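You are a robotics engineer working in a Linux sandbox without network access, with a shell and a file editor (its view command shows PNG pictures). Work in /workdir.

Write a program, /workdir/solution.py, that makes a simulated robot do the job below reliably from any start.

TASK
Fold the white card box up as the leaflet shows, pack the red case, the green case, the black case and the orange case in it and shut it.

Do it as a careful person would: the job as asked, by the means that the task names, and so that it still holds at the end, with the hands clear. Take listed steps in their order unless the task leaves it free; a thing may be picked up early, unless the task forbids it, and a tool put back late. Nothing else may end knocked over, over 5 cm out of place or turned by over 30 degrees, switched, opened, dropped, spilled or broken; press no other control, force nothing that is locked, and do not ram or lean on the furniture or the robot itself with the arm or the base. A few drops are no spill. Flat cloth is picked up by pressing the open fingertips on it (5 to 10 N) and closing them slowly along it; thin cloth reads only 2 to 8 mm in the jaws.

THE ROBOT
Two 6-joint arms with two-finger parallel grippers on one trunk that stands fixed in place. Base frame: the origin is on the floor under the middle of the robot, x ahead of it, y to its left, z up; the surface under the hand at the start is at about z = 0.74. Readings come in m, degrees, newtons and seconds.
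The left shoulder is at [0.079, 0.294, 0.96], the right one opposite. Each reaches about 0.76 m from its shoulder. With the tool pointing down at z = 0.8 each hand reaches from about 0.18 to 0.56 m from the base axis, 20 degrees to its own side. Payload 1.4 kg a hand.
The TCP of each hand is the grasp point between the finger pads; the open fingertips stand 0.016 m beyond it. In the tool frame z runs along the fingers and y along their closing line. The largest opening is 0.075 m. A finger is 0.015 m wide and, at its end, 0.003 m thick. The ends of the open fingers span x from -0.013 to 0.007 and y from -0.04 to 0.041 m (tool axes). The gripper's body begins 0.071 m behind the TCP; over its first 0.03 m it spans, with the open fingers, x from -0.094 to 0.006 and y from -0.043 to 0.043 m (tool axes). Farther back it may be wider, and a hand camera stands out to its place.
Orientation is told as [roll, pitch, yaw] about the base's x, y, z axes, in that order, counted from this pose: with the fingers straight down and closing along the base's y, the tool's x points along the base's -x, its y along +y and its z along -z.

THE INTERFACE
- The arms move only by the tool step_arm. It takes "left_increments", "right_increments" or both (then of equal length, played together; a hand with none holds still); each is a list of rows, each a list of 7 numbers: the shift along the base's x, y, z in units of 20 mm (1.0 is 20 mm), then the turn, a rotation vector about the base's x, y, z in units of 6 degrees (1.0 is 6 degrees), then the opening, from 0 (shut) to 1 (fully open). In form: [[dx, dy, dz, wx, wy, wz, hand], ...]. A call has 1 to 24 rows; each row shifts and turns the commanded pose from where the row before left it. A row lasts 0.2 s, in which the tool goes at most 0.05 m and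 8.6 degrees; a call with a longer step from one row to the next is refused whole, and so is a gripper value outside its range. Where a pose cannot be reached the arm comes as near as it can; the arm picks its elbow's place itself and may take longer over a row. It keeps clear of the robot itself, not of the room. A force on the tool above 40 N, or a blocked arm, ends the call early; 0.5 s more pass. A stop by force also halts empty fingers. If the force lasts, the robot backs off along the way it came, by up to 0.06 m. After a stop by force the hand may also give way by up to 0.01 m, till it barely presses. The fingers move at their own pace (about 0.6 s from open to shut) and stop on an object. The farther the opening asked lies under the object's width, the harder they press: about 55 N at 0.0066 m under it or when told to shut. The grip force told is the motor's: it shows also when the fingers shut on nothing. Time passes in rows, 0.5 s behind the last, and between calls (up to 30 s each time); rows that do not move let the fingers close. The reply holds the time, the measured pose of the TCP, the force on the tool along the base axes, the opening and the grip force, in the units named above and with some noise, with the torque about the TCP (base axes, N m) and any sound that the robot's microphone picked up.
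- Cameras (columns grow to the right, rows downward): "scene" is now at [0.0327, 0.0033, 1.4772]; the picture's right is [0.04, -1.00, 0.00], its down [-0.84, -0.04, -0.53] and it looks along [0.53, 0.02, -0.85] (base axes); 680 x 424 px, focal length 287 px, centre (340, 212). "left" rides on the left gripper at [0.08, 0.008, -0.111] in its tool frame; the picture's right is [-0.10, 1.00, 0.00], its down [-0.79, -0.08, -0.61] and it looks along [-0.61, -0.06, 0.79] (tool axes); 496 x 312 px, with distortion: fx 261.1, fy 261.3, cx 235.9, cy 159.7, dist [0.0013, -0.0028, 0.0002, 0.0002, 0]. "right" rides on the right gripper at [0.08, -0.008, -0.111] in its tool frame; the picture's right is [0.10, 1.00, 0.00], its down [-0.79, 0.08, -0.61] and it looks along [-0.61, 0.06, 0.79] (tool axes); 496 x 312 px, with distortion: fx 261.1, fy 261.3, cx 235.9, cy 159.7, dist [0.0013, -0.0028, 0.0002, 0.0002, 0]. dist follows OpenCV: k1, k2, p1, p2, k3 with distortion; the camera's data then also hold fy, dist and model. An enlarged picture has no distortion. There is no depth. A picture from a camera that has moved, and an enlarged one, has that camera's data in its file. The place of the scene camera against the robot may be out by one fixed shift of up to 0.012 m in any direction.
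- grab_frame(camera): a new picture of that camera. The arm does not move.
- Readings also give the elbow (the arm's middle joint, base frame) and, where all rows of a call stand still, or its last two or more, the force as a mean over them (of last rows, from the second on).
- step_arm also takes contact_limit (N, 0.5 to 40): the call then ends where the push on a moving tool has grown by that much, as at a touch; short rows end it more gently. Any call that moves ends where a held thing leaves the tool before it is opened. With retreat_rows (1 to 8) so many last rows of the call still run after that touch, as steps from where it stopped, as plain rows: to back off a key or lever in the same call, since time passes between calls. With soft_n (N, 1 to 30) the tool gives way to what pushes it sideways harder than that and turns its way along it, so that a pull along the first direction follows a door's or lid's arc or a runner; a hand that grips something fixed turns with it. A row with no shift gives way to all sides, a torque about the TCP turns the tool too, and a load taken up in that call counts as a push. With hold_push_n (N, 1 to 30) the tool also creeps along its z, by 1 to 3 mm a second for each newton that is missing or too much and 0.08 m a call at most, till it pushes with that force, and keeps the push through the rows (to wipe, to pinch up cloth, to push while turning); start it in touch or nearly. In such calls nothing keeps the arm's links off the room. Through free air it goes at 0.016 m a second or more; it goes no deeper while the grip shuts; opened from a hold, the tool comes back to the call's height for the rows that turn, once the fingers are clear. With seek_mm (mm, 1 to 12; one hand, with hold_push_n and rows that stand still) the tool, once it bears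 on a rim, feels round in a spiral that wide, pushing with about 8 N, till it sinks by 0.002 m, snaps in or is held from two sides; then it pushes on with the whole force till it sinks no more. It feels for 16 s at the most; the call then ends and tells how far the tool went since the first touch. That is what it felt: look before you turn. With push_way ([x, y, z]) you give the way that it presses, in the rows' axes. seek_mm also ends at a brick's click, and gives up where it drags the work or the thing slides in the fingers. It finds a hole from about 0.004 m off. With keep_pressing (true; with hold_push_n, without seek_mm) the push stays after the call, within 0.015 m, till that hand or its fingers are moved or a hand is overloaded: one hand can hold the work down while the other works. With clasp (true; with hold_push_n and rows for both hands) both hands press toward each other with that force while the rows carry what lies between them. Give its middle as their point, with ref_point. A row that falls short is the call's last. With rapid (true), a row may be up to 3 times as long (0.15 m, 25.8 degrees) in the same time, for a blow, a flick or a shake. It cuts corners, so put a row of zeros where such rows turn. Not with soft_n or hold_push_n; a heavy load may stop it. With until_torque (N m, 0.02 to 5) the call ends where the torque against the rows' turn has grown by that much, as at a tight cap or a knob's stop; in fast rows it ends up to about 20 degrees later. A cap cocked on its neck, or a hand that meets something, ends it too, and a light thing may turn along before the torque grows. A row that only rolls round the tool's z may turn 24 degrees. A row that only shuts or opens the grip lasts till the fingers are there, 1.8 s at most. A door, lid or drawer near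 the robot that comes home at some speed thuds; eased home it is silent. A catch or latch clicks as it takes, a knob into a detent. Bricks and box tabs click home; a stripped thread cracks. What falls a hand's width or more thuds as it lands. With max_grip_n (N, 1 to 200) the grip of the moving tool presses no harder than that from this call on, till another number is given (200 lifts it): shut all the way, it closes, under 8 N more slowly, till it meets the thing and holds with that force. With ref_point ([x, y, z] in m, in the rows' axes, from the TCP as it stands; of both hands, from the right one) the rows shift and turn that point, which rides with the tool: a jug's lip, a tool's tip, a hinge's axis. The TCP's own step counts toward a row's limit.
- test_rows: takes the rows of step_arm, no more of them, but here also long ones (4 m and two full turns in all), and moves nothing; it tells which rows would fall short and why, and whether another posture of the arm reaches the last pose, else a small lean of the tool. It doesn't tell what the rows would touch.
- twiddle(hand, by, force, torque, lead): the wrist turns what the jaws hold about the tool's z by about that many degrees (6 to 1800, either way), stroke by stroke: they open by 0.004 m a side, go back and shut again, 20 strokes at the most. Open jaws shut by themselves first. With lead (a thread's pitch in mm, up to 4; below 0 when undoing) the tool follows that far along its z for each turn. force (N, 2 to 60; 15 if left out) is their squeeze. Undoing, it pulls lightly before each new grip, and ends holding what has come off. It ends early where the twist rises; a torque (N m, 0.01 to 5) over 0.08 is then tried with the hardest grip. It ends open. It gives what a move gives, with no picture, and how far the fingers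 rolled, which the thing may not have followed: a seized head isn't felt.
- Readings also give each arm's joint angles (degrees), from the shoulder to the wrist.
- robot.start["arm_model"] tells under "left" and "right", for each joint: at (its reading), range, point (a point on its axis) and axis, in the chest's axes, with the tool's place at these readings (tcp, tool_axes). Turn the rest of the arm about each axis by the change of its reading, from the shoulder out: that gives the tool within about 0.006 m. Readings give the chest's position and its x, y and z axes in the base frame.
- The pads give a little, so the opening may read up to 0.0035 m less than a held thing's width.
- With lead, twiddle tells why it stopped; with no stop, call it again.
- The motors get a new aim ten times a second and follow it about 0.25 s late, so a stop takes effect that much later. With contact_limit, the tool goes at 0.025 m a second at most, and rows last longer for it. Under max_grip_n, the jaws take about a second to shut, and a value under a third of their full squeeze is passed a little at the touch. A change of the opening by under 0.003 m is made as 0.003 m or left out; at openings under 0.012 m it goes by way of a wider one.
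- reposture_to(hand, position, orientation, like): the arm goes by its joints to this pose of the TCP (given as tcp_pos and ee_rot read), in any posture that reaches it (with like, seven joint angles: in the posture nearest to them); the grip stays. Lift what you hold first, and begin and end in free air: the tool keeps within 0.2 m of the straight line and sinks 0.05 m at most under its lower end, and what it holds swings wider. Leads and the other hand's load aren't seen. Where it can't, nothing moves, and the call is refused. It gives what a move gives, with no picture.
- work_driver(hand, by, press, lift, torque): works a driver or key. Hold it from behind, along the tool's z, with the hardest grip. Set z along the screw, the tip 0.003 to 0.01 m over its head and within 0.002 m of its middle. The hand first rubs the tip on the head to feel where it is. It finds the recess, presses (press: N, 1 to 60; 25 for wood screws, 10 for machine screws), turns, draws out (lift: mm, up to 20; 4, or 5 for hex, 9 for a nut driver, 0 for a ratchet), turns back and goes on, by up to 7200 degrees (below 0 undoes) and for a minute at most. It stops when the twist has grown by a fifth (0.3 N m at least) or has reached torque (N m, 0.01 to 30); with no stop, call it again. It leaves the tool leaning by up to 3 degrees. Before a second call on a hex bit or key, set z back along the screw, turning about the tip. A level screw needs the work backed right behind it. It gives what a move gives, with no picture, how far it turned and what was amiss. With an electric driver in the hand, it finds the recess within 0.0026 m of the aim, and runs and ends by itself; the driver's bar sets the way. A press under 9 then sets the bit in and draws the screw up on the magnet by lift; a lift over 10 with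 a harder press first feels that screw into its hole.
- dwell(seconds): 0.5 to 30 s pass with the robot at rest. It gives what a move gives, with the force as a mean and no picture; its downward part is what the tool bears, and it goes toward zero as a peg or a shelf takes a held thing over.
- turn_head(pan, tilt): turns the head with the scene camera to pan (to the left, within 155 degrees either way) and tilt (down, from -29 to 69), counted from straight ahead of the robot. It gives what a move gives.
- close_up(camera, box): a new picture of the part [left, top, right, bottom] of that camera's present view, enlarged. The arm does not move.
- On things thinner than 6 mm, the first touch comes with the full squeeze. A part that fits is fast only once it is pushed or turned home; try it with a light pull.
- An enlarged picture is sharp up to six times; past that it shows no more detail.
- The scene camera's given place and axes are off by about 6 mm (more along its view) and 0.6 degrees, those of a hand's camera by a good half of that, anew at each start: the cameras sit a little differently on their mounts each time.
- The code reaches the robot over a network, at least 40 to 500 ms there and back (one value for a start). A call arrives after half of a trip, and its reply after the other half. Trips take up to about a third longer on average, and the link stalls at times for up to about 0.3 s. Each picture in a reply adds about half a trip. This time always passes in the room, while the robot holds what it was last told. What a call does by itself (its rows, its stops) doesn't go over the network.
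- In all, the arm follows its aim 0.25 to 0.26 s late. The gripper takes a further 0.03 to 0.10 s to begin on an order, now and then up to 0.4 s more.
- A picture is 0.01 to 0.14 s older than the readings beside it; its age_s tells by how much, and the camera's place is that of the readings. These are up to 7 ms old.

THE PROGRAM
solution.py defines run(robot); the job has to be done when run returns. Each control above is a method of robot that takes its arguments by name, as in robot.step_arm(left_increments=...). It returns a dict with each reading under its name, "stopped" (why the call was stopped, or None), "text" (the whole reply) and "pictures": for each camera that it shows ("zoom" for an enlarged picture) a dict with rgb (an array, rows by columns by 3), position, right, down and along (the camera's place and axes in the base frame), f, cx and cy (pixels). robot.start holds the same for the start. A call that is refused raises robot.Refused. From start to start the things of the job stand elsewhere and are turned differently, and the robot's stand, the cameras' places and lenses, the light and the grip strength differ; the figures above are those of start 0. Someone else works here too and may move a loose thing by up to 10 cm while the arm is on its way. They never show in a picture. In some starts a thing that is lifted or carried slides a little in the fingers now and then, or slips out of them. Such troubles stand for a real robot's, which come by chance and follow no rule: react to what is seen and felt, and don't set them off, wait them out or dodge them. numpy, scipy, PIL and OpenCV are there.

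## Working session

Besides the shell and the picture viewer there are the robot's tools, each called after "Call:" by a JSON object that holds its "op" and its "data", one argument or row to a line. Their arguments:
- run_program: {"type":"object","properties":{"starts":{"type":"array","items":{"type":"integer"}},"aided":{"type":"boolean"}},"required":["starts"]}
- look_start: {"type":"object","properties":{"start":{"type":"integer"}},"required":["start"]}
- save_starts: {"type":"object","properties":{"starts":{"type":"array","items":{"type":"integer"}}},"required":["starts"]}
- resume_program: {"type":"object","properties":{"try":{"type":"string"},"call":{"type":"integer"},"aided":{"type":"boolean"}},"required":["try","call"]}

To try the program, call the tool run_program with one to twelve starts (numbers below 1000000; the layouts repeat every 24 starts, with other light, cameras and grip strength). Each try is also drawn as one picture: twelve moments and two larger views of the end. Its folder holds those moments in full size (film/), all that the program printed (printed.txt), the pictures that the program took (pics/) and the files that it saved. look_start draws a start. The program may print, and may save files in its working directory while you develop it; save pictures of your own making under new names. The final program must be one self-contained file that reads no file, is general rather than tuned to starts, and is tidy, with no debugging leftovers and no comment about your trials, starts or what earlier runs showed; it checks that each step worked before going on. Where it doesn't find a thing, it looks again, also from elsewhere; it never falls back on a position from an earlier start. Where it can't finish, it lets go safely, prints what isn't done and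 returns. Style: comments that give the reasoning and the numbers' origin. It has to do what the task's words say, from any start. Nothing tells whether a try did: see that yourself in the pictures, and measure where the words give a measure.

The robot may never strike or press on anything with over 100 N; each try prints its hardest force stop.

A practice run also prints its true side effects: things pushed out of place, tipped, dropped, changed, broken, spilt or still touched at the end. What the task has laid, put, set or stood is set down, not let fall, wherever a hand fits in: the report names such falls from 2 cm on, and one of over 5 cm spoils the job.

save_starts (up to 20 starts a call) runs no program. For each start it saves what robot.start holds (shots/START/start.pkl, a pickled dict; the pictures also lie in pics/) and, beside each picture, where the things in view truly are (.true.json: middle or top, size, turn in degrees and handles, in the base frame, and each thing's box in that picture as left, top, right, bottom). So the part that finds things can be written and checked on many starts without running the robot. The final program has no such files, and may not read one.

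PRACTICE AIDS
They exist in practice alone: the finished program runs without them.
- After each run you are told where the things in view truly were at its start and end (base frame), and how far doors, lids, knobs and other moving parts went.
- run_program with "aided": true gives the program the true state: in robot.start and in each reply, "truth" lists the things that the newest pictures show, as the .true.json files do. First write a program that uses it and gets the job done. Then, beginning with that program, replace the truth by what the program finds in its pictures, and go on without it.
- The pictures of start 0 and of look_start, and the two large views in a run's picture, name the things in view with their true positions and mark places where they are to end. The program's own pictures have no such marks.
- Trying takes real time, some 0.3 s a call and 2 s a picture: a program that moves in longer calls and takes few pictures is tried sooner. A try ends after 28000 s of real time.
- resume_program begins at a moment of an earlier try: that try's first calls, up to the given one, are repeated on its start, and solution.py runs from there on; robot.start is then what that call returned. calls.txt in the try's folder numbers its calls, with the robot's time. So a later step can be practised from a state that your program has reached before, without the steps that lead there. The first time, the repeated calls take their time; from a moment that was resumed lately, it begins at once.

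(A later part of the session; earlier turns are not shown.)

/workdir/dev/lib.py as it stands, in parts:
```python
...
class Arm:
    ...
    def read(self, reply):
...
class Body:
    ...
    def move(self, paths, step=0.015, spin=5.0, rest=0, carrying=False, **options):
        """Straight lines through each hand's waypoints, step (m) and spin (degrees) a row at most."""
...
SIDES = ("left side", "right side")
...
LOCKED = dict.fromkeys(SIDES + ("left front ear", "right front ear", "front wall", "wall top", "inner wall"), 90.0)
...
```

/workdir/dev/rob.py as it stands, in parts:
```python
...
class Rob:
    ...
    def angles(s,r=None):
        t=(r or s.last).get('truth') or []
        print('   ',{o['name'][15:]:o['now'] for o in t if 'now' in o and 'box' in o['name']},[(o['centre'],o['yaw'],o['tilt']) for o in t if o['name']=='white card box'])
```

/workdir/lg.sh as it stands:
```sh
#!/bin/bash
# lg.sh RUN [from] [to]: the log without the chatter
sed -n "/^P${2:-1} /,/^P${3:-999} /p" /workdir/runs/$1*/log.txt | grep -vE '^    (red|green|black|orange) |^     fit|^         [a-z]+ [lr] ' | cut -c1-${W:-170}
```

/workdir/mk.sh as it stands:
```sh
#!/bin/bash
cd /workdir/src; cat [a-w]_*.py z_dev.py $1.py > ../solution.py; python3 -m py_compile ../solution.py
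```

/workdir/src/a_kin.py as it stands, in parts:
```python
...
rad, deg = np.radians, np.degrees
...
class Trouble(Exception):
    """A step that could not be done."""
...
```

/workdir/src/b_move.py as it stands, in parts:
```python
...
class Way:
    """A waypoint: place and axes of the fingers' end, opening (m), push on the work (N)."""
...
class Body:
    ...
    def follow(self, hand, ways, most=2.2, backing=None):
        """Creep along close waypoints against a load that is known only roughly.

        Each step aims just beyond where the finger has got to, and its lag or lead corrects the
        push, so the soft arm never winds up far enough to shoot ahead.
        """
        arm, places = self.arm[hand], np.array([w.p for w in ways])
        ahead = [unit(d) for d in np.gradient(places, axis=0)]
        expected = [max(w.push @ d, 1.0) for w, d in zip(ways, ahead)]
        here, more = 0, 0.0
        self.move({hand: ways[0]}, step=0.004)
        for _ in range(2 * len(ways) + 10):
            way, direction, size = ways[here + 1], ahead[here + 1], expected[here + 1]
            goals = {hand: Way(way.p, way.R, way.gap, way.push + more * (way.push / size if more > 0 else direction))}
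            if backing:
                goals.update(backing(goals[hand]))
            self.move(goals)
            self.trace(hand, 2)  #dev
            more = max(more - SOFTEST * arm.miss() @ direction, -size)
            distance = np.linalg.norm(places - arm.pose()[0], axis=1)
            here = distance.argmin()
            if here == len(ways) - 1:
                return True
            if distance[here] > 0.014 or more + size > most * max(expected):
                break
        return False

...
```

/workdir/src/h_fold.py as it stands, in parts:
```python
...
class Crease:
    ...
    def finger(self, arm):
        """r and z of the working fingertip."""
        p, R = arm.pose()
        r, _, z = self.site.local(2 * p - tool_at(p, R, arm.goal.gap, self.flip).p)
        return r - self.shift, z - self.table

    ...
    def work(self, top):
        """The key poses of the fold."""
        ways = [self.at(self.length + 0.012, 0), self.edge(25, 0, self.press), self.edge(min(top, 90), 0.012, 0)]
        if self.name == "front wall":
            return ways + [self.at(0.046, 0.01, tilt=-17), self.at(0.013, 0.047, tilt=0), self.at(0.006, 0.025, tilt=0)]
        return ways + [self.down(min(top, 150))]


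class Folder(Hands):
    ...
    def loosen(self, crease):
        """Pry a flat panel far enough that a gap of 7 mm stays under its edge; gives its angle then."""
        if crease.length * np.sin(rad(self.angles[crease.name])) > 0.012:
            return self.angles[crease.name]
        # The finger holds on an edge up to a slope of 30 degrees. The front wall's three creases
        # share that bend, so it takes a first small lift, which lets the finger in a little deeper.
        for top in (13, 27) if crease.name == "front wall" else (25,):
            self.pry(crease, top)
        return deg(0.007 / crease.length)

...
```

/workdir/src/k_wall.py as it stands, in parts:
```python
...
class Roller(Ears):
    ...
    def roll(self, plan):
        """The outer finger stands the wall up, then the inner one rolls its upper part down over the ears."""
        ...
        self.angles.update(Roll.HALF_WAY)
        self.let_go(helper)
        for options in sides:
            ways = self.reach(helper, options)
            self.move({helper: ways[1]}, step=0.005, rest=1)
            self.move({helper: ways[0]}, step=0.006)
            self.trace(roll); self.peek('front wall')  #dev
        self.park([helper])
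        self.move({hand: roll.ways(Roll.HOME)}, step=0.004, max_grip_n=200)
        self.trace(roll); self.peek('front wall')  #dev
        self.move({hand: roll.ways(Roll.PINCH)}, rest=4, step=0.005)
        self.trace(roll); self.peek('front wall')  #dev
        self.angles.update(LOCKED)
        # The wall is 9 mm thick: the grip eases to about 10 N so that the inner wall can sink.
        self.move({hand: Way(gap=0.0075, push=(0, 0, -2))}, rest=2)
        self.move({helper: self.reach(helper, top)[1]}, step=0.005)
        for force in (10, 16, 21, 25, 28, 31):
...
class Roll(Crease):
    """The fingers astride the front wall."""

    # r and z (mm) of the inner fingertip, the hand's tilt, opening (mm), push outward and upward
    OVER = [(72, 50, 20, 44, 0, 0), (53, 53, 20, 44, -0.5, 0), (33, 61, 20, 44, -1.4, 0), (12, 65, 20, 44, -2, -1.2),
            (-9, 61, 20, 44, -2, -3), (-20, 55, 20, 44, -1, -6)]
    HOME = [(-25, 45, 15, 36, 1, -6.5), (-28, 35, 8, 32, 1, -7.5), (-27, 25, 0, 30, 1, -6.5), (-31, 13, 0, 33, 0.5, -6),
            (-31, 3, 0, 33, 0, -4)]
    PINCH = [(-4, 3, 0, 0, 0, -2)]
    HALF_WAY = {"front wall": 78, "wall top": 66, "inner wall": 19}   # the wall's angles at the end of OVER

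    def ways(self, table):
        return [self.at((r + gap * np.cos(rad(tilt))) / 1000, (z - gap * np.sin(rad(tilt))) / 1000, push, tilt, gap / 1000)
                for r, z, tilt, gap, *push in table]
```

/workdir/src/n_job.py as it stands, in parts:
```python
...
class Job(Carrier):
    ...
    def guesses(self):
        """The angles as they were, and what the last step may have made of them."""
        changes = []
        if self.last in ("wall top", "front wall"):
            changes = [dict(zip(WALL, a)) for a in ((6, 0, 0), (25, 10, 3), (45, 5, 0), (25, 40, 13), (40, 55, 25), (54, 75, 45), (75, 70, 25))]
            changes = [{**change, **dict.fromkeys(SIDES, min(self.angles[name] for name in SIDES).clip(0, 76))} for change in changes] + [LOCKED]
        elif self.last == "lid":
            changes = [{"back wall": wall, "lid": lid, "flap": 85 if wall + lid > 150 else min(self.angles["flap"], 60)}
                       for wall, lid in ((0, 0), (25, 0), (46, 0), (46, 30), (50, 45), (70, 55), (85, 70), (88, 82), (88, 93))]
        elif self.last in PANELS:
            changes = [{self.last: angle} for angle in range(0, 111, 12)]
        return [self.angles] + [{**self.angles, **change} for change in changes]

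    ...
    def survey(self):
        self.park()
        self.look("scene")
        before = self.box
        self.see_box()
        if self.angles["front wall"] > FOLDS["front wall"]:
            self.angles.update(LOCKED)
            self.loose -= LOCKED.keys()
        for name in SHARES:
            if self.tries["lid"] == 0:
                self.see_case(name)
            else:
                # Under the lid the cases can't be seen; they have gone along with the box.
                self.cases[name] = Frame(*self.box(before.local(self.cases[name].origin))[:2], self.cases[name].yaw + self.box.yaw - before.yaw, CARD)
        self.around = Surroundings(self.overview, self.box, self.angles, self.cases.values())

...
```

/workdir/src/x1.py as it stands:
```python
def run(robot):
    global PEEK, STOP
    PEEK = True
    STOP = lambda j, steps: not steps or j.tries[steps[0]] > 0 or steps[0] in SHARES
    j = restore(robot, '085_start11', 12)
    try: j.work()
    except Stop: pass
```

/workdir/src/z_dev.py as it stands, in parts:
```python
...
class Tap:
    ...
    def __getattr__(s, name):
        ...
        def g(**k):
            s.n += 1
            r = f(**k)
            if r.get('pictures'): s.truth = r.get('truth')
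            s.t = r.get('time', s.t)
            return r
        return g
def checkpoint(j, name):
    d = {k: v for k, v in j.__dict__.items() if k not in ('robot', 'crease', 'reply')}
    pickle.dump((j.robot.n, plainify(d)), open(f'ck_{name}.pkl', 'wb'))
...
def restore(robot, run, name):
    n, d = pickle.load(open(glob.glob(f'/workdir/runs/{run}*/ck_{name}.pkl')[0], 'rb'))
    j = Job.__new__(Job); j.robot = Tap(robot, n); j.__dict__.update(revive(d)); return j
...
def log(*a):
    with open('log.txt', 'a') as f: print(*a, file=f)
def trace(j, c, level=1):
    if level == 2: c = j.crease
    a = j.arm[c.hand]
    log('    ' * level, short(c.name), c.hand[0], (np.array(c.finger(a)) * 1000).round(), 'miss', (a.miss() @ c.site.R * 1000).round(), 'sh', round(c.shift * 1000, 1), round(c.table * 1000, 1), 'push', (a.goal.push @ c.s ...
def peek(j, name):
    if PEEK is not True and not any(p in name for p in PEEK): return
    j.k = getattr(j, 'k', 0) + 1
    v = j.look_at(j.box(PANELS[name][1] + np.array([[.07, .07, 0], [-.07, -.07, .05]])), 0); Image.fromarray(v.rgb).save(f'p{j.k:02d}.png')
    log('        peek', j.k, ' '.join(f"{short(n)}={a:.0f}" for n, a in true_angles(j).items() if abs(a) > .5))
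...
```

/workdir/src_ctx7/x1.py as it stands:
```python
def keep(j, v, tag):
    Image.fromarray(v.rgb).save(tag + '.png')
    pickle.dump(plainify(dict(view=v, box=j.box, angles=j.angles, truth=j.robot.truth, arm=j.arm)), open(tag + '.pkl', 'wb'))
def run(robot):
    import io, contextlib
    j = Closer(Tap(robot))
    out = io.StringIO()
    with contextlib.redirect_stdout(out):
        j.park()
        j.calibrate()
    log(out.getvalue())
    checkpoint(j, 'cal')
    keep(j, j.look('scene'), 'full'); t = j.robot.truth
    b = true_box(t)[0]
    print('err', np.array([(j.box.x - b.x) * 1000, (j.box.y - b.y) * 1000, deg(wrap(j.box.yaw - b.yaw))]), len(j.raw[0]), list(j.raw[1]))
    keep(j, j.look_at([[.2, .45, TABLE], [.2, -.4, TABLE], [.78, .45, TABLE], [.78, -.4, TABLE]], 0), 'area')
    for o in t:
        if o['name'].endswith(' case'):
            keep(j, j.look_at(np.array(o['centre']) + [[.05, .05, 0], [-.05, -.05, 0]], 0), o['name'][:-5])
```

View /workdir/pics/m.png

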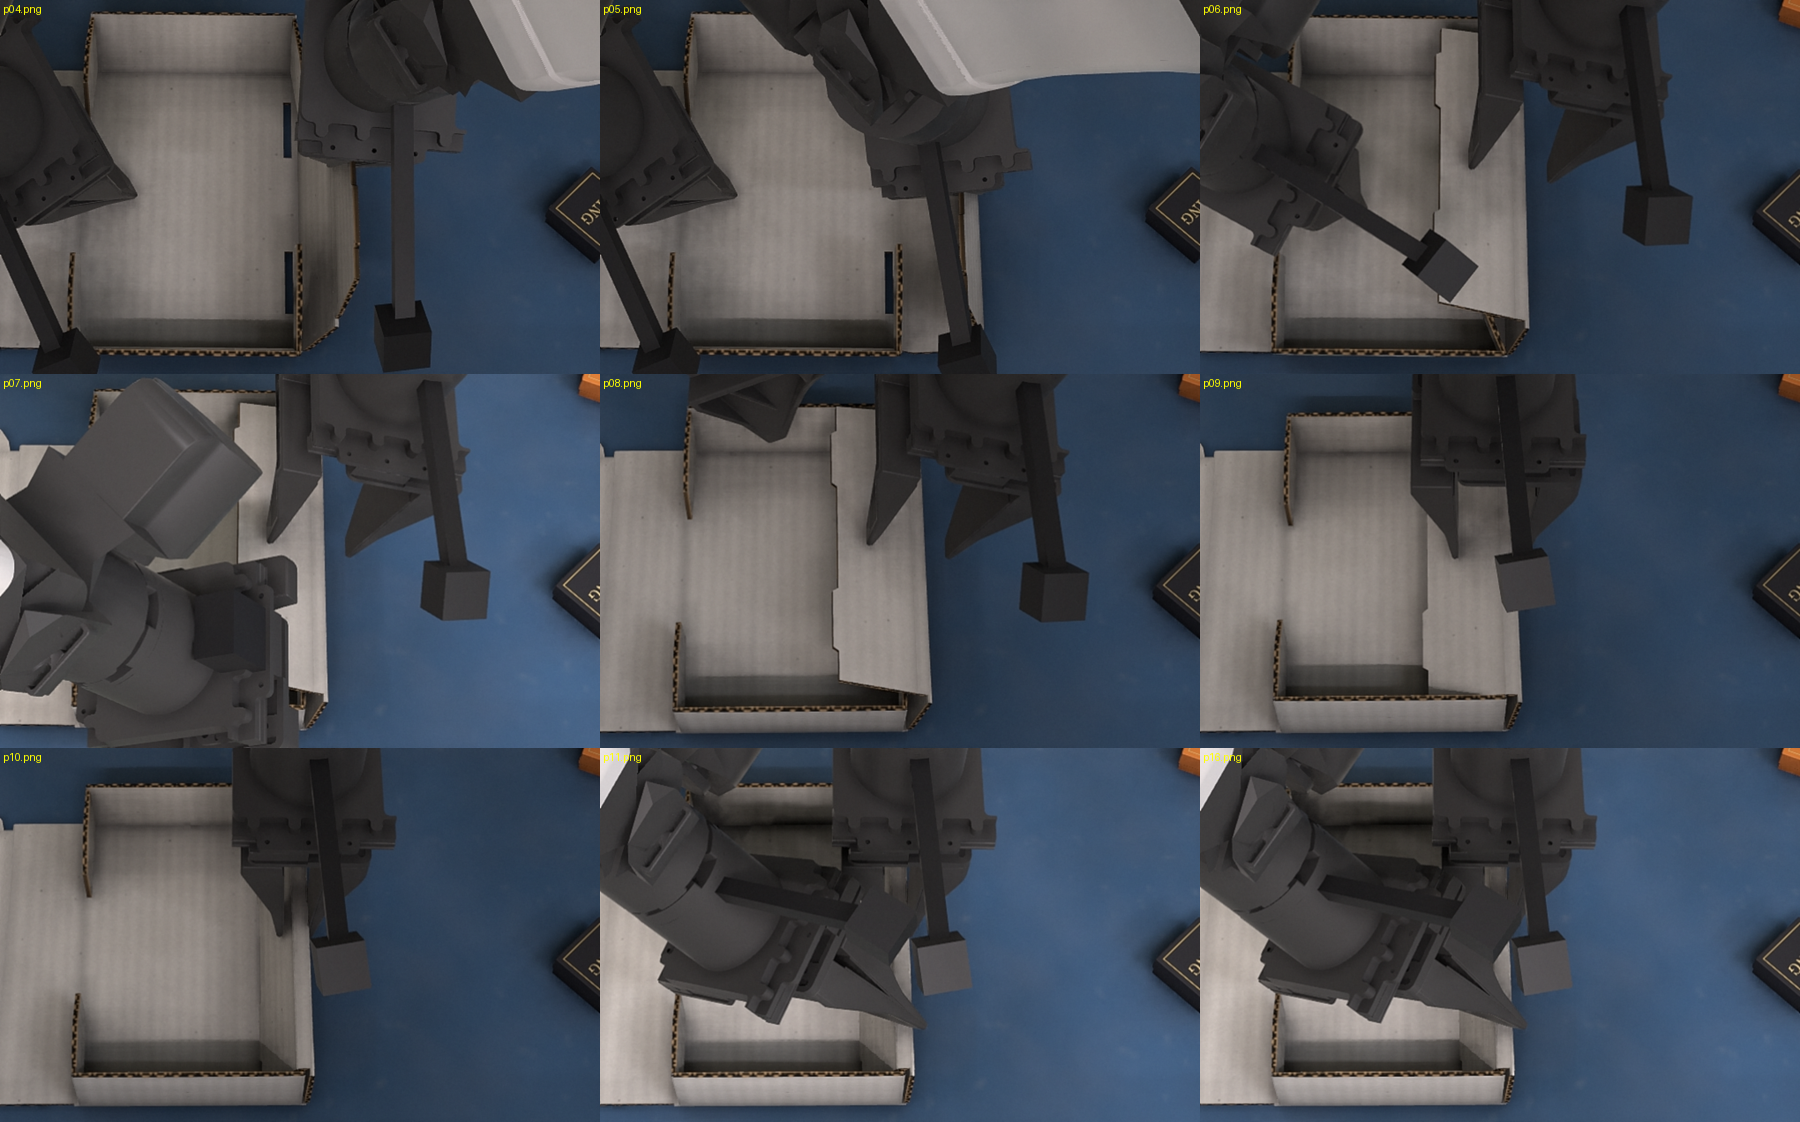

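```bash
cd /workdir && python3 - <<'EOF'
s=open('src/n_job.py').read()
s=s.replace("min(self.angles[name] for name in SIDES).clip(0, 76))}","min(76, *(self.angles[name] for name in SIDES)))}")
s=s.replace("(25, 40, 13), (40, 55, 25), (54, 75, 45), (75, 70, 25))","(25, 45, 5), (40, 55, 25), (54, 75, 45), (62, 55, 38), (75, 70, 25))")
open('src/n_job.py','w').write(s)
s=open('src/k_wall.py').read()
a=s.index("        self.move({hand: roll.ways(Roll.HOME)}, step=0.004, max_grip_n=200)"); b=s.index("        self.angles.update(LOCKED)")
s=s[:a]+'''        self.move({hand: roll.ways(Roll.UPRIGHT)}, step=0.003, max_grip_n=200)
        self.trace(roll); self.peek('front wall')  #dev
        for _ in range(3):
            for w in roll.ways(Roll.HOME):  #dev
                self.move({hand: w}, step=0.004); self.trace(roll); self.peek('front wall')  #dev
            self.move({hand: roll.ways(Roll.PINCH)}, rest=4, step=0.005)
            self.trace(roll); self.peek('front wall')  #dev
            if roll.finger(self.arm[hand])[1] < 0.012:
                break
        else:
            raise Trouble("the inner wall doesn't go down")
'''+s[b:]
s=s.replace('''(-9, 61, 20, 44, -2, -3), (-20, 55, 20, 44, -1, -6)]
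    HOME = [(-25, 45, 15, 36, 1, -6.5), (-28, 35, 8, 32, 1, -7.5), (-27, 25, 0, 30, 1, -6.5), (-31, 13, 0, 33, 0.5, -6),
            (-31, 3, 0, 33, 0, -4)]''','''(-9, 61, 20, 44, -2, -3), (-23, 54, 20, 44, -1, -6)]
    UPRIGHT = [(-31, 51, 15, 33, -2, -6)]
    HOME = [(-30, 36, 8, 31, -0.5, -7.5), (-27, 25, 0, 30, 1, -6.5), (-31, 13, 0, 33, 0.5, -6), (-31, 3, 0, 33, 0, -4)]''')
open('src/k_wall.py','w').write(s)
EOF
sed -i "s/restore(robot, '085_start11', 12)/restore(robot, '089', 14)/" src/x1.py
cat > ll.sh <<'EOF'
#!/bin/bash
# ll.sh [from] [to]: the last run's log
./lg.sh ${R:-$(ls runs | tail -1)} "${1:-[0-9]*}" $2 | sed -e 's/ sh .* push/ push/' -e '/peek/s/ [lr]be=[0-9]*//g'
EOF
./mk.sh x1
```

```text
(no output)
```

Call:
{"op": "resume_program", "data": {
  "try": "089_start11",
  "call": 384,
  "aided": true
}}

```text
start 11: the program ran to its end; ended at 861 s after 165 calls; force stops 0; side effects: none; picture: runs/090_start11/film.png
truly, at the start (base frame, m): white card box middle [0.408, -0.022, 0.741], turned -95.0 degrees; red case middle [0.374, 0.252, 0.749], turned 41.0 degrees; white card box inside top [0.41, -0.022, 0.743], turned -95.0 degrees; green case middle [0.328, 0.166, 0.749], turned -9.0 degrees; black case middle [0.371, -0.205, 0.749], turned 134.0 degrees; orange case middle [0.516, -0.233, 0.749], turned -113.0 degrees; white card box left front ear middle [0.332, 0.093, 0.741], turned to -0.0 degrees (shut 90.0, open 0.0); white card box left side middle [0.417, 0.086, 0.741], turned to 0.0 degrees (shut 90.0, open 0.0); white card box wall top middle [0.3, -0.013, 0.741], turned to -0.0 degrees (shut 90.0, open 0.0); white card box right front ear middle [0.315, -0.123, 0.741], turned to -0.0 degrees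 (shut 90.0, open 0.0); white card box front wall middle [0.325, -0.015, 0.741], turned to -0.0 degrees (shut 90.0, open 0.0); white card box inner wall middle [0.276, -0.011, 0.741], turned to 0.0 degrees (shut 90.0, open 0.0); white card box right side middle [0.4, -0.13, 0.741], turned to 0.0 degrees (shut 90.0, open 0.0); white card box left back ear middle [0.499, 0.079, 0.741], turned to 0.0 degrees (shut 90.0, open 0.0); slim brass core middle [0.34, -0.33, 0.751], turned -90.0 degrees; white card box back wall middle [0.491, -0.028, 0.741], turned to -0.0 degrees (shut 90.0, open 0.0)
truly, at the end (base frame, m): white card box middle [0.381, 0.023, 0.742], turned 0.0 degrees; red case middle [0.373, 0.387, 0.749], turned 45.0 degrees; white card box inside top [0.381, 0.025, 0.743], turned 0.0 degrees; green case middle [0.489, 0.372, 0.749], turned 0.0 degrees; black case middle [0.371, -0.205, 0.749], turned 134.0 degrees; orange case middle [0.516, -0.233, 0.749], turned -113.0 degrees; stout brass core middle [0.34, -0.39, 0.751], turned -90.0 degrees; slim brass core middle [0.34, -0.33, 0.751], turned -90.0 degrees; pressure plate middle [0.325, -0.5, 0.744], turned -90.0 degrees; yellow mould half middle [0.43, -0.36, 0.748], turned -90.0 degrees; white card box lid flap middle [0.382, 0.258, 0.742], turned to 0.0 degrees (shut 90.0, open 0.0); white card box left lid wing middle [0.29, 0.187, 0.754], turned to 50.4 degrees (shut 90.0, open 0.0); mould clamp middle [0.46, -0.5, 0.776], turned -90.0 degrees; thumb nut middle [0.34, -0.615, 0.747], turned -90.0 degrees; brass sprue bush middle [0.52, -0.36, 0.762], turned -90.0 degrees; white card box lid middle [0.382, 0.184, 0.741], turned to 0.0 degrees (shut 90.0, open 0.0)
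truly, parts that move: white card box left front ear turns from 90 (shut) to 0 (open) degrees: -0 at the start, -0 to 118.9 on the way, 89.5 at the end; white card box left side turns from 90 (shut) to 0 (open) degrees: 0 at the start, 0 to 92.1 on the way, 88.6 at the end; white card box wall top turns from 90 (shut) to 0 (open) degrees: -0 at the start, -0 to 98.8 on the way, 80.7 at the end; white card box right front ear turns from 90 (shut) to 0 (open) degrees: -0 at the start, -0 to 120.3 on the way, 89.5 at the end; white card box front wall turns from 90 (shut) to 0 (open) degrees: -0 at the start, -0 to 91 on the way, 89.4 at the end; white card box inner wall turns from 90 (shut) to 0 (open) degrees: 0 at the start, 0 to 108.9 on the way, 98.2 at the end; white card box right side turns from 90 (shut) to 0 (open) degrees: 0 at the start, 0 to 91.8 on the way, 88.6 at the end; white card box left back ear turns from 90 (shut) to 0 (open) degrees: 0 at the start, 0 to 89 on the way, 88.7 at the end
```

```bash
cd /workdir && ./ll.sh
```

```text
P15 call 386 t 0 cpu 1: ['front wall'] 0
  plan 0.0291 right {'flip': -1, 'lean': 0}
  check 0.27
     fw r [17. 39.] miss [-1. -1.  0.] push [-1. -6.] gap 42.5
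        peek 6 fw=82 wt=76 iw=5 ls=72 lfe=118 rs=72 rfe=118
     fw r [16. 39.] miss [-2. -1.  0.] push [-1. -6.] gap 42.5
        peek 7 fw=83 wt=77 iw=5 ls=85 lfe=90 rs=73 rfe=119
     fw r [16. 38.] miss [-3. -1. -1.] push [-1. -6.] gap 42.5
        peek 8 fw=82 wt=79 iw=7 ls=86 lfe=89 rs=86 rfe=89
     fw r [-1. 38.] miss [-2. -1. -5.] push [-2. -6.] gap 32.8
        peek 9 fw=91 wt=82 iw=9 ls=88 lfe=100 rs=88 rfe=100
     fw r [-1. 38.] miss [-2. -2.  6.] push [-0.5 -7.5] gap 32.8
        peek 10 fw=91 wt=84 iw=14 ls=89 lfe=100 rs=89 rfe=100
     fw r [ 0. 30.] miss [-3. -1.  5.] push [ 1.  -6.5] gap 29.5
        peek 11 fw=90 wt=99 iw=28 ls=92 lfe=94 rs=92 rfe=94
     fw r [1. 6.] miss [-1.  2. -6.] push [ 0.5 -6. ] gap 33.1
        peek 12 fw=91 wt=98 iw=46 ls=92 lfe=93 rs=92 rfe=93
     fw r [1. 4.] miss [-1.  2.  1.] push [ 0. -4.] gap 33.1
        peek 13 fw=90 wt=98 iw=46 ls=91 lfe=91 rs=91 rfe=91
     fw r [-7.  4.] miss [-3.  4.  1.] push [ 0. -2.] gap 8.3
        peek 14 fw=90 wt=71 iw=109 ls=88 lfe=90 rs=88 rfe=90
   press 10 [-71.18  64.37  50.64] False
        peek 15 fw=90 wt=72 iw=108 ls=88 lfe=90 rs=88 rfe=90
   press 16 [-70.58  65.87  50.58] False
        peek 16 fw=90 wt=75 iw=106 ls=88 lfe=90 rs=88 rfe=90
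   press 21 [-70.03  66.77  49.02] False
        peek 17 fw=90 wt=80 iw=101 ls=89 lfe=90 rs=89 rfe=90
   press 25 [-70.22  67.82  48.26] False
        peek 18 fw=90 wt=80 iw=101 ls=89 lfe=90 rs=89 rfe=90
   press 28 [-70.15  69.13  45.84] False
        peek 19 fw=90 wt=80 iw=101 ls=89 lfe=90 rs=89 rfe=90
   press 31 [-70.67  69.39  46.16] False
        peek 20 fw=90 wt=80 iw=101 ls=89 lfe=90 rs=89 rfe=90
 s17 (0.3808, 0.0228, 89.6) [-0.2 -0.2 -0.4] [0. 0.] fw=89 wt=92 iw=95 ls=90 lfe=94 lbe=90 rs=89 rfe=94 rbe=91
P16 call 450 t 716 cpu 7: ['right wing'] 0
  plan 0.0285 left {'flip': -1, 'lean': 0}
  check 0.0
     rw l [39.  3.] miss [ 5. -1. -1.] push [-11.6   1.6] gap 45.7
     rw l [38.  6.] miss [ 4. -1. -0.] push [-11.8   1.5] gap 45.7
     rw l [38.  7.] miss [ 5. -1. -2.] push [-11.9   0.6] gap 45.7
     rw l [38.  8.] miss [ 5. -1. -2.] push [-11.9   0.5] gap 45.7
     rw l [38.  9.] miss [ 5. -1. -2.] push [-11.9   0.4] gap 45.7
     rw l [37. 12.] miss [ 4. -1. -1.] push [-11.8   0.4] gap 45.7
     rw l [36. 13.] miss [ 5. -1. -2.] push [-11.7  -0.3] gap 45.7
     rw l [36. 13.] miss [ 5. -1. -2.] push [-11.6  -0.3] gap 45.7
     rw l [35. 14.] miss [ 4. -1. -1.] push [-11.6   0.1] gap 45.7
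        peek 21 iw=98 ls=89 rs=89 rw=8
     rw l [-29.   4.] miss [-7.  1. -0.] push [-2.9 -8.8] gap 44.6
        peek 22 iw=98 ls=89 rs=89 rw=172
 s18 (0.3809, 0.0225, 89.7) [-0.1 -0.5 -0.3] [0. 0.] fw=90 wt=90 iw=90 ls=90 lfe=90 lbe=90 rs=90 rfe=90 rbe=91 rw=95
P17 call 500 t 786 cpu 9: ['left wing'] 0
  plan 0.0246 left {'flip': 1, 'lean': 0}
  check 0.0
     lw l [41.  2.] miss [ 7. -3. -1.] push [-11.6   1.6] gap 45.7
     lw l [41.  5.] miss [ 7. -3. -1.] push [-11.7   1.7] gap 45.7
     lw l [40.  6.] miss [ 7. -3. -2.] push [-11.9   1.3] gap 45.7
     lw l [40.  7.] miss [ 6. -3. -2.] push [-11.9   1. ] gap 45.7
     lw l [40.  8.] miss [ 7. -3. -2.] push [-11.9   1.2] gap 45.7
     lw l [40.  8.] miss [ 7. -3. -3.] push [-11.9   1.2] gap 45.7
     lw l [39.  9.] miss [ 7. -3. -3.] push [-11.9   1.6] gap 45.7
     lw l [39. 11.] miss [ 7. -3. -2.] push [-11.8   1.8] gap 45.7
     lw l [39. 12.] miss [ 7. -3. -2.] push [-11.8   1.5] gap 45.7
     lw l [38. 14.] miss [ 7. -3. -2.] push [-11.7   1.2] gap 45.7
     lw l [38. 14.] miss [ 7. -3. -1.] push [-11.6   1.3] gap 45.7
        peek 23 iw=98 ls=89 lw=8 rs=89 rw=94
     lw l [-51.  33.] miss [-42.   2.  14.] push [-4.9 -2.5] gap 44.6
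        peek 24 iw=98 ls=89 lw=56 rs=89 rw=94
 s19 (0.3811, 0.0226, 89.8) [ 0.1 -0.4 -0.2] [0. 0.] fw=90 wt=90 iw=90 ls=90 lfe=90 lbe=90 lw=52 rs=90 rfe=90 rbe=91 rw=94
P18 call 549 t 860 cpu 11: ['left wing'] 1
```

```bash
cd /workdir && grep -E '^         (lw|rw)' runs/090*/log.txt | cut -c9-100; cat runs/053*/printed.txt | cut -c1-120 | head -40
```

```text
 rw l [32.  2.] miss [-0. -0. -3.] sh 1.8 -0.6 push [-5.3 -0.7] gap 45.0
 rw l [33.  3.] miss [ 1. -1. -2.] sh 1.8 -0.6 push [-7.9 -1.1] gap 45.4
 rw l [34.  5.] miss [ 2. -1. -0.] sh 1.8 -0.6 push [-10.1  -1.4] gap 45.4
 rw l [33.  6.] miss [ 2. -1. -2.] sh 1.8 -0.6 push [-7.9 -0.3] gap 45.4
 rw l [32.  8.] miss [ 1. -1. -0.] sh 1.8 -0.6 push [-9.4 -0.4] gap 45.4
 rw l [30. 11.] miss [ 1. -0. -1.] sh 1.8 -0.6 push [-7.9  0.4] gap 45.4
 rw l [28. 15.] miss [ 1. -0.  0.] sh 1.8 -0.6 push [-7.4  0.8] gap 45.4
 rw l [26. 17.] miss [ 2. -0. -1.] sh 1.8 -0.6 push [-6.7  0.7] gap 45.4
 rw l [24. 20.] miss [-1. -0.  2.] sh 1.8 -0.6 push [-7.1  0.7] gap 45.0
 rw l [19. 23.] miss [-2. -0.  2.] sh 1.8 -0.6 push [-6.   0.7] gap 45.0
 rw l [13. 27.] miss [-2. -0.  3.] sh 1.8 -0.6 push [-5.   0.6] gap 45.0
 rw l [ 4. 26.] miss [-7.  0.  3.] sh 1.8 -0.6 push [-5.   0.1] gap 45.0
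 rw l [-0. 25.] miss [0. 0. 1.] sh 1.8 -0.6 push [-4.4 -1.4] gap 45.0
 rw l [-8. 24.] miss [-3.  0.  0.] sh 1.8 -0.6 push [-4.5 -1.9] gap 44.6
 rw l [-15.  21.] miss [-4.  1.  0.] sh 1.8 -0.6 push [-3.8 -2.5] gap 44.6
 rw l [-21.  17.] miss [-4.  1.  2.] sh 1.8 -0.6 push [-2.9 -2.8] gap 44.6
 rw l [-24.  13.] miss [-5.  1.  1.] sh 1.8 -0.6 push [-2.5 -2.9] gap 44.6
 rw l [-27.   8.] miss [-6.  1. -1.] sh 1.8 -0.6 push [-2.  -3.1] gap 44.6
 lw l [31.  5.] miss [-1. -1.  0.] sh 4.3 -0.8 push [-5.3 -0.7] gap 45.0
 lw l [31.  8.] miss [-0. -1. -0.] sh 4.3 -0.8 push [-5.1 -0.2] gap 45.0
 lw l [29. 11.] miss [-0. -1. -1.] sh 4.3 -0.8 push [-4.9  0.3] gap 45.0
 lw l [27. 14.] miss [ 0. -1. -1.] sh 4.3 -0.8 push [-4.8  0.5] gap 45.0
 lw l [25. 19.] miss [ 1. -1.  0.] sh 4.3 -0.8 push [-4.5  0.4] gap 45.0
 lw l [23. 20.] miss [ 1. -1. -1.] sh 4.3 -0.8 push [-4.   0.5] gap 45.0
 lw l [21. 22.] miss [ 2. -1. -1.] sh 4.3 -0.8 push [-3.8  0.7] gap 45.0
 lw l [20. 24.] miss [ 1. -1.  1.] sh 4.3 -0.8 push [-4.3  0.8] gap 45.0
 lw l [20. 23.] miss [ 5. -1. -1.] sh 4.3 -0.8 push [-4.7  0.5] gap 45.0
 lw l [21. 24.] miss [ 6. -1. -0.] sh 4.3 -0.8 push [-5.6  0.6] gap 45.4
 lw l [20. 24.] miss [ 5. -1.  0.] sh 4.3 -0.8 push [-6.6  0.8] gap 45.4
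 lw l [-6. 28.] miss [-21.   1.   6.] sh 4.3 -0.8 push [-7.6  0.9] gap 45.0
 lw l [-51.  33.] miss [-42.   2.  14.] sh 4.3 -0.8 push [-4.9 -2.5] gap 44.6
right wing 0.028316322134839037 left -1 0 [0.13 0.03 0.  ] [ 0.3   0.17 -0.94]
   fly 12 32
  pry 11.387448680351909 -0.3481418955687543 [37.59 -2.22] [12.03 -0.41  0.4 ]
      12 [37.28  7.21] 12 [12.29  0.04 -0.91]
      18 [35.78  8.4 ] 14 [12.35 -0.22 -0.64]
      24 [36.2   8.68] 15 [12.37 -0.32  0.14]
      30 [34.41 11.79] 20 [12.16 -0.4   1.1 ]
      36 [31.41 14.99] 26 [11.75 -0.54  1.6 ]
         1 iw=97 flap=6 ls=89 lbe=80 lw=5 rs=89 rbe=79 rw=14
    l [174. -88.  13.] miss [ 1. -1. -3.] push [0.  4.5 0.5] load [-0.  -4.7 -0.6] 45.4
    l [174. -76.  24.] miss [ 1. -9. -1.] push [ 0.   3.1 -0.5] load [ 0.2 -3.9  1.3] 45.4
         2 iw=97 flap=6 ls=89 lbe=80 lw=5 rs=89 rbe=79 rw=64
    l [174. -59.  26.] miss [ 1. -2.  4.] push [0.  4.3 0. ] load [ 0.3 -4.7  1.8] 45.4
    l [174. -41.  15.] miss [ 1.  5. -5.] push [-0.4  4.1 -5.3] load [-0.3 -4.   2.7] 45.4
    l [174. -37.  10.] miss [ 1.  4. -3.] push [-0.1  1.7 -4.7] load [-0.1 -1.5  4. ] 45.0
         3 iw=97 flap=6 ls=89 lbe=80 lw=5 rs=89 rbe=79 rw=162
         4 iw=97 flap=6 ls=89 lbe=80 lw=5 rs=89 rbe=79 rw=172
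         5 iw=97 flap=6 ls=89 lbe=80 lw=5 rs=89 rbe=79 rw=94
   fly 12 56
Traceback (most recent call last):
  File "solution.py", line 1308, in run
    j.let_go(other(c.hand)); j.angles[name] = 95; j.park(); cheat(j, name)
                                                  ~~~~~~^^
  File "solution.py", line 827, in park
    self.fly(ends)
    ~~~~~~~~^^^^^^
  File "solution.py", line 821, in fly
    self.travel(paths)
    ~~~~~~~~~~~^^^^^^^
  File "solution.py", line 291, in travel
    self.move(paths, step=0.03, spin=6.0, **options)
    ~~~~~~~~~^^^^^^^^^^^^^^^^^^^^^^^^^^^^^^^^^^^^^^^
  File "solution.py", line 281, in move
    done = self.send({h: [self.arm[h].row(g) for g in goals[h]] for h in paths}, **options)
  File "solution.py", line 255, in send
    raise Trouble(f"a move was cut short: {stop}")
```

```bash
cd /workdir && python3 - <<'EOF'
s=open('src/b_move.py').read()
s=s.replace('''            goals = {hand: Way(way.p, way.R, way.gap, way.push + more * (way.push / size if more > 0 else direction))}
''','''            extra = np.r_[direction[:2], min(direction[2], 0.55 * np.hypot(*direction[:2]))]   # friction lifts no more than that
            goals = {hand: Way(way.p, way.R, way.gap, way.push + more * (extra / (extra @ direction) if more > 0 else direction))}
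''')
open('src/b_move.py','w').write(s)
s=open('src/h_fold.py').read()
s=s.replace('''        return deg(0.007 / crease.length)''','''        return 4.5 if crease.name == "front wall" else 8''').replace("that a gap of 7 mm stays","that a gap of 5 mm or more stays")
open('src/h_fold.py','w').write(s)
s=open('src/z_dev.py').read()
s=s.replace("            s.t = r.get('time', s.t)\n","            s.t = r.get('time', s.t)\n            for line in r.get('text', '').split('\\n'):\n                if 'heard' in line or 'click' in line: log('   <<', s.n, name, line[:100])\n")
open('src/z_dev.py','w').write(s)
EOF
cat > src/x1.py <<'EOF'
def run(robot):
    global PEEK, STOP
    PEEK = True
    STOP = lambda j, steps: not steps or j.tries[steps[0]] > 1 or steps[0] == 'lid' and j.tries['lid']
    j = restore(robot, '090', 17)
    try: j.work()
    except Stop: pass
EOF
./mk.sh x1; ls pics | head -30
```

```text
leaf.png
m.png
s11.png
starts.png
tops.png
tops2.png
```

Call:
{"op": "resume_program", "data": {
  "try": "090_start11",
  "call": 500,
  "aided": true
}}

```text
start 11: the program ran to its end; ended at 1144 s after 231 calls; force stops 0; side effects: none; picture: runs/091_start11/film.png
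truly, at the start (base frame, m): white card box middle [0.408, -0.022, 0.741], turned -95.0 degrees; red case middle [0.374, 0.252, 0.749], turned 41.0 degrees; white card box inside top [0.41, -0.022, 0.743], turned -95.0 degrees; green case middle [0.328, 0.166, 0.749], turned -9.0 degrees; black case middle [0.371, -0.205, 0.749], turned 134.0 degrees; orange case middle [0.516, -0.233, 0.749], turned -113.0 degrees; white card box left front ear middle [0.332, 0.093, 0.741], turned to -0.0 degrees (shut 90.0, open 0.0); white card box left side middle [0.417, 0.086, 0.741], turned to 0.0 degrees (shut 90.0, open 0.0); white card box wall top middle [0.3, -0.013, 0.741], turned to -0.0 degrees (shut 90.0, open 0.0); white card box right front ear middle [0.315, -0.123, 0.741], turned to -0.0 degrees (shut 90.0, open 0.0); white card box front wall middle [0.325, -0.015, 0.741], turned to -0.0 degrees (shut 90.0, open 0.0); white card box inner wall middle [0.276, -0.011, 0.741], turned to 0.0 degrees (shut 90.0, open 0.0); white card box right side middle [0.4, -0.13, 0.741], turned to 0.0 degrees (shut 90.0, open 0.0); white card box left back ear middle [0.499, 0.079, 0.741], turned to 0.0 degrees (shut 90.0, open 0.0); slim brass core middle [0.34, -0.33, 0.751], turned -90.0 degrees; white card box back wall middle [0.491, -0.028, 0.741], turned to -0.0 degrees (shut 90.0, open 0.0)
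truly, at the end (base frame, m): white card box middle [0.381, 0.019, 0.741], turned -1.0 degrees; red case middle [0.353, 0.042, 0.752], turned -91.0 degrees; white card box inside top [0.381, 0.02, 0.743], turned -1.0 degrees; green case middle [0.412, 0.04, 0.752], turned -91.0 degrees; black case middle [0.353, 0.0, 0.752], turned 179.0 degrees; orange case middle [0.411, -0.001, 0.752], turned 0.0 degrees; stout brass core middle [0.34, -0.39, 0.751], turned -90.0 degrees; slim brass core middle [0.34, -0.33, 0.751], turned -90.0 degrees; pressure plate middle [0.325, -0.5, 0.744], turned -90.0 degrees; yellow mould half middle [0.43, -0.36, 0.748], turned -90.0 degrees; mould clamp middle [0.46, -0.5, 0.776], turned -90.0 degrees; thumb nut middle [0.34, -0.615, 0.747], turned -90.0 degrees; brass sprue bush middle [0.52, -0.36, 0.762], turned -90.0 degrees; bush block middle [0.52, -0.36, 0.75], turned -90.0 degrees; thumb nut middle [0.34, -0.68, 0.747], turned -90.0 degrees; pink mould half middle [0.43, -0.645, 0.748], turned -90.0 degrees
truly, parts that move: white card box left front ear turns from 90 (shut) to 0 (open) degrees: -0 at the start, -0 to 118.9 on the way, 89.5 at the end; white card box left side turns from 90 (shut) to 0 (open) degrees: 0 at the start, 0 to 92.1 on the way, 89.7 at the end; white card box wall top turns from 90 (shut) to 0 (open) degrees: -0 at the start, -0 to 98.8 on the way, 93.6 at the end; white card box right front ear turns from 90 (shut) to 0 (open) degrees: -0 at the start, -0 to 120.3 on the way, 89.5 at the end; white card box front wall turns from 90 (shut) to 0 (open) degrees: -0 at the start, -0 to 91 on the way, 89.3 at the end; white card box inner wall turns from 90 (shut) to 0 (open) degrees: 0 at the start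, 0 to 108.9 on the way, 85.5 at the end; white card box right side turns from 90 (shut) to 0 (open) degrees: 0 at the start, 0 to 91.8 on the way, 89.8 at the end; white card box left back ear turns from 90 (shut) to 0 (open) degrees: 0 at the start, 0 to 90.1 on the way, 89.3 at the end
```

```bash
cd /workdir && ./ll.sh
```

```text
P18 call 502 t 0 cpu 1: ['left wing'] 0
  plan 0.0244 left {'flip': 1, 'lean': 0}
  check 0.0
     lw l [41.  1.] miss [ 6. -2. -3.] push [-11.6   1.6] gap 45.7
     lw l [41.  3.] miss [ 7. -2. -1.] push [-11.6   2. ] gap 45.7
     lw l [41.  5.] miss [ 7. -2. -2.] push [-11.8   1.9] gap 45.7
     lw l [40.  6.] miss [ 7. -2. -2.] push [-11.9   1.6] gap 45.7
     lw l [40.  7.] miss [ 7. -2. -3.] push [-11.9   1.6] gap 45.7
     lw l [40.  8.] miss [ 7. -2. -2.] push [-11.9   1.8] gap 45.7
     lw l [40.  9.] miss [ 7. -2. -3.] push [-11.9   1.8] gap 45.7
     lw l [39. 10.] miss [ 7. -2. -2.] push [-11.8   1.9] gap 45.7
     lw l [39. 11.] miss [ 6. -2. -2.] push [-11.8   1.9] gap 45.7
     lw l [38. 14.] miss [ 6. -2.  0.] push [-11.7   1.9] gap 45.7
        peek 23 iw=98 ls=89 lw=9 rs=89 rw=94
     lw l [-33.   6.] miss [-11.   2.   2.] push [-2.9 -8.8] gap 44.6
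        peek 24 iw=98 ls=89 lw=172 rs=89 rw=94
 s20 (0.3809, 0.0223, 89.7) [-0.1 -0.7 -0.3] [0. 0.] fw=90 wt=90 iw=90 ls=90 lfe=90 lbe=90 lw=95/93 rs=90 rfe=90 rbe=91 rw=95
P19 call 553 t 864 cpu 4: ['flap'] 0
  plan 0.0271 left {'flip': 1, 'lean': 0}
  check 0.0
     flap l [38.  5.] miss [ 3. -0.  1.] push [-15.3   2.6] gap 46.1
     flap l [38.  8.] miss [ 3. -0.  0.] push [-15.8   1.6] gap 46.1
     flap l [38.  8.] miss [ 4. -0. -3.] push [-15.9  -0. ] gap 45.7
     flap l [37. 10.] miss [ 4. -0. -2.] push [-15.9   0.4] gap 46.1
     flap l [37. 10.] miss [ 4. -0. -3.] push [-15.8   0.2] gap 46.1
     flap l [37. 12.] miss [ 4. -0. -1.] push [-15.8   0.8] gap 45.7
     flap l [37. 12.] miss [ 4. -0. -3.] push [-15.8  -0. ] gap 45.7
     flap l [36. 14.] miss [ 4. -0. -1.] push [-15.7   0.1] gap 45.7
     flap l [35. 17.] miss [3. 0. 0.] push [-15.7  -0. ] gap 45.7
        peek 25 iw=98 flap=10 ls=89 lw=93 rs=89 rw=94
     flap l [-2. 27.] miss [-3.  1.  2.] push [-5.  -2.1] gap 45.0
        peek 26 iw=98 flap=96 ls=89 lw=93 rs=89 rw=94
 s21 (0.3806, 0.0203, 89.7) [ 0.6 -0.7 -0.3] [0. 0.] fw=90 wt=90 iw=90 flap=46/49 ls=90 lfe=90 lbe=89 lw=95/93 rs=90 rfe=90 rbe=90 rw=95
P20 call 594 t 922 cpu 6: ['red'] 0
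    fit red (0.3714, 0.3894, 45.5) 0.11
   seen red (0.3735, 0.3862, 45.6) (0.3714, 0.3894, 45.5)
 s22 (0.3806, 0.0203, 89.8) [ 0.6 -0.7 -0.2] [0. 0.] fw=90 wt=90 iw=90 flap=46/49 ls=90 lfe=90 lbe=89 lw=95 rs=90 rfe=90 rbe=90 rw=95
    fit red (0.3524, 0.0453, 0.2) 0.09
P21 call 614 t 957 cpu 7: ['green'] 0
    fit green (0.4870, 0.3738, -0.4) 0.09
   seen green (0.4888, 0.3712, -0.8) (0.4870, 0.3738, -0.4)
 s23 (0.3807, 0.0203, 89.8) [ 0.7 -0.7 -0.2] [0. 0.] fw=90 wt=90 iw=90 flap=46/49 ls=90 lfe=90 lbe=89 lw=95 rs=90 rfe=90 rbe=90 rw=95
    fit green (0.4116, 0.0436, 0.3) 0.09
P22 call 632 t 988 cpu 8: ['black'] 0
    fit black (0.3704, -0.2041, 43.6) 0.14
   seen black (0.3712, -0.2053, 44.0) (0.3704, -0.2041, 43.6)
 s24 (0.3807, 0.0203, 89.8) [ 0.7 -0.7 -0.2] [0. 0.] fw=90 wt=90 iw=90 flap=46/49 ls=90 lfe=90 lbe=89 lw=95/93 rs=90 rfe=90 rbe=90 rw=95
    fit black (0.3543, 0.0012, 0.3) 0.2
P23 call 648 t 1015 cpu 9: ['orange'] 0
    fit orange (0.5169, -0.2343, 67.3) 0.08
   seen orange (0.5153, -0.2333, 67.0) (0.5169, -0.2343, 67.3)
 s25 (0.3807, 0.0203, 89.8) [ 0.7 -0.7 -0.2] [0. 0.] fw=90 wt=90 iw=90 flap=46/49 ls=90 lfe=90 lbe=90 lw=95 rs=90 rfe=90 rbe=90 rw=95
    fit black (0.4816, -0.5537, 74.3) 1.09
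    fit black (0.3551, 0.0016, 81.9) 0.23
    fit black (0.1780, -0.4727, 15.5) 0.73
    fit black (0.4794, -0.5533, 73.5) 1.14
    fit black (0.1781, -0.4727, 15.3) 0.74
    fit black (0.1762, 0.4719, 70.1) 0.85
    fit black (0.3120, 0.0521, 40.0) 0.74
    fit black (0.4332, 0.0709, 10.5) 1.02
    fit orange (0.4113, 0.0010, -0.1) 0.04
P24 call 687 t 1067 cpu 11: ['lid'] 0
  plan 0.029 left {'flip': 1, 'lean': 12}
  check 0.0
     bw l [167.   9.] miss [ 1.  3. -3.] push [0. 0.] gap 2.5
        peek 27 fw=91 wt=92 iw=87 lid=1 flap=44 ls=90 lfe=91 lw=93 rs=90 rw=94
     bw l [ 67. 153.] miss [-1.  1.  0.] push [-1.2  0.6] gap 2.5
        peek 28 fw=91 wt=94 iw=85 lid=12 flap=43 ls=90 lfe=91 lw=93 rs=90 rw=94
     bw l [16. 98.] miss [-4.  2. -1.] push [-2.2  0. ] gap 0.7
        peek 29 fw=91 wt=94 iw=85 bw=78 lid=9 flap=49 lfe=91 lw=93 rs=90 rw=94
     bw l [15. 43.] miss [-4.  4. -1.] push [-1.3 -3. ] gap 74.9
        peek 30 fw=91 wt=94 iw=85 bw=91 lid=51 flap=49 lfe=91 lw=93
     bw l [ 3. 34.] miss [ 1.  6. -2.] push [-1. -3.] gap 65.9
        peek 31 fw=89 wt=94 iw=85 bw=91 lid=65 flap=49 lw=93 rw=94
     bw l [ 2. 33.] miss [ 0.  4. -3.] push [-5.8 -3. ] gap 65.9
        peek 32 fw=89 wt=94 iw=85 bw=88 lid=69 flap=102 lfe=90 rw=94
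     fw r [-15.  51.] miss [-3.  2. -3.] push [-5.6 -2.1] gap 0.0
     bw l [ 1. 24.] miss [-0.  4. -1.] push [-5.8 -5. ] gap 65.9
        peek 33 fw=89 wt=94 iw=85 bw=88 lid=77 flap=107 lfe=90 rw=94
     bw l [ 2. 19.] miss [-0.  4. -3.] push [-1. -5.] gap 65.9
        peek 34 fw=89 wt=94 iw=85 bw=86 lid=85 flap=91 lfe=90 rw=93
     bw l [3. 6.] miss [ 1.  6. -5.] push [-1. -8.] gap 65.9
        peek 35 fw=89 wt=94 iw=86 bw=87 lid=96 flap=83 lfe=90 lw=92
 s26 (0.3815, 0.0181, 89.3) [ 0.5 -0.9  0.3] [0. 0.] fw=90 wt=90 iw=90 bw=87 lid=94 flap=82 ls=90 lfe=90 lbe=89 lw=95 rs=90 rfe=90 rbe=90 rw=95
P25 call 731 t 1143 cpu 14: [] 
```

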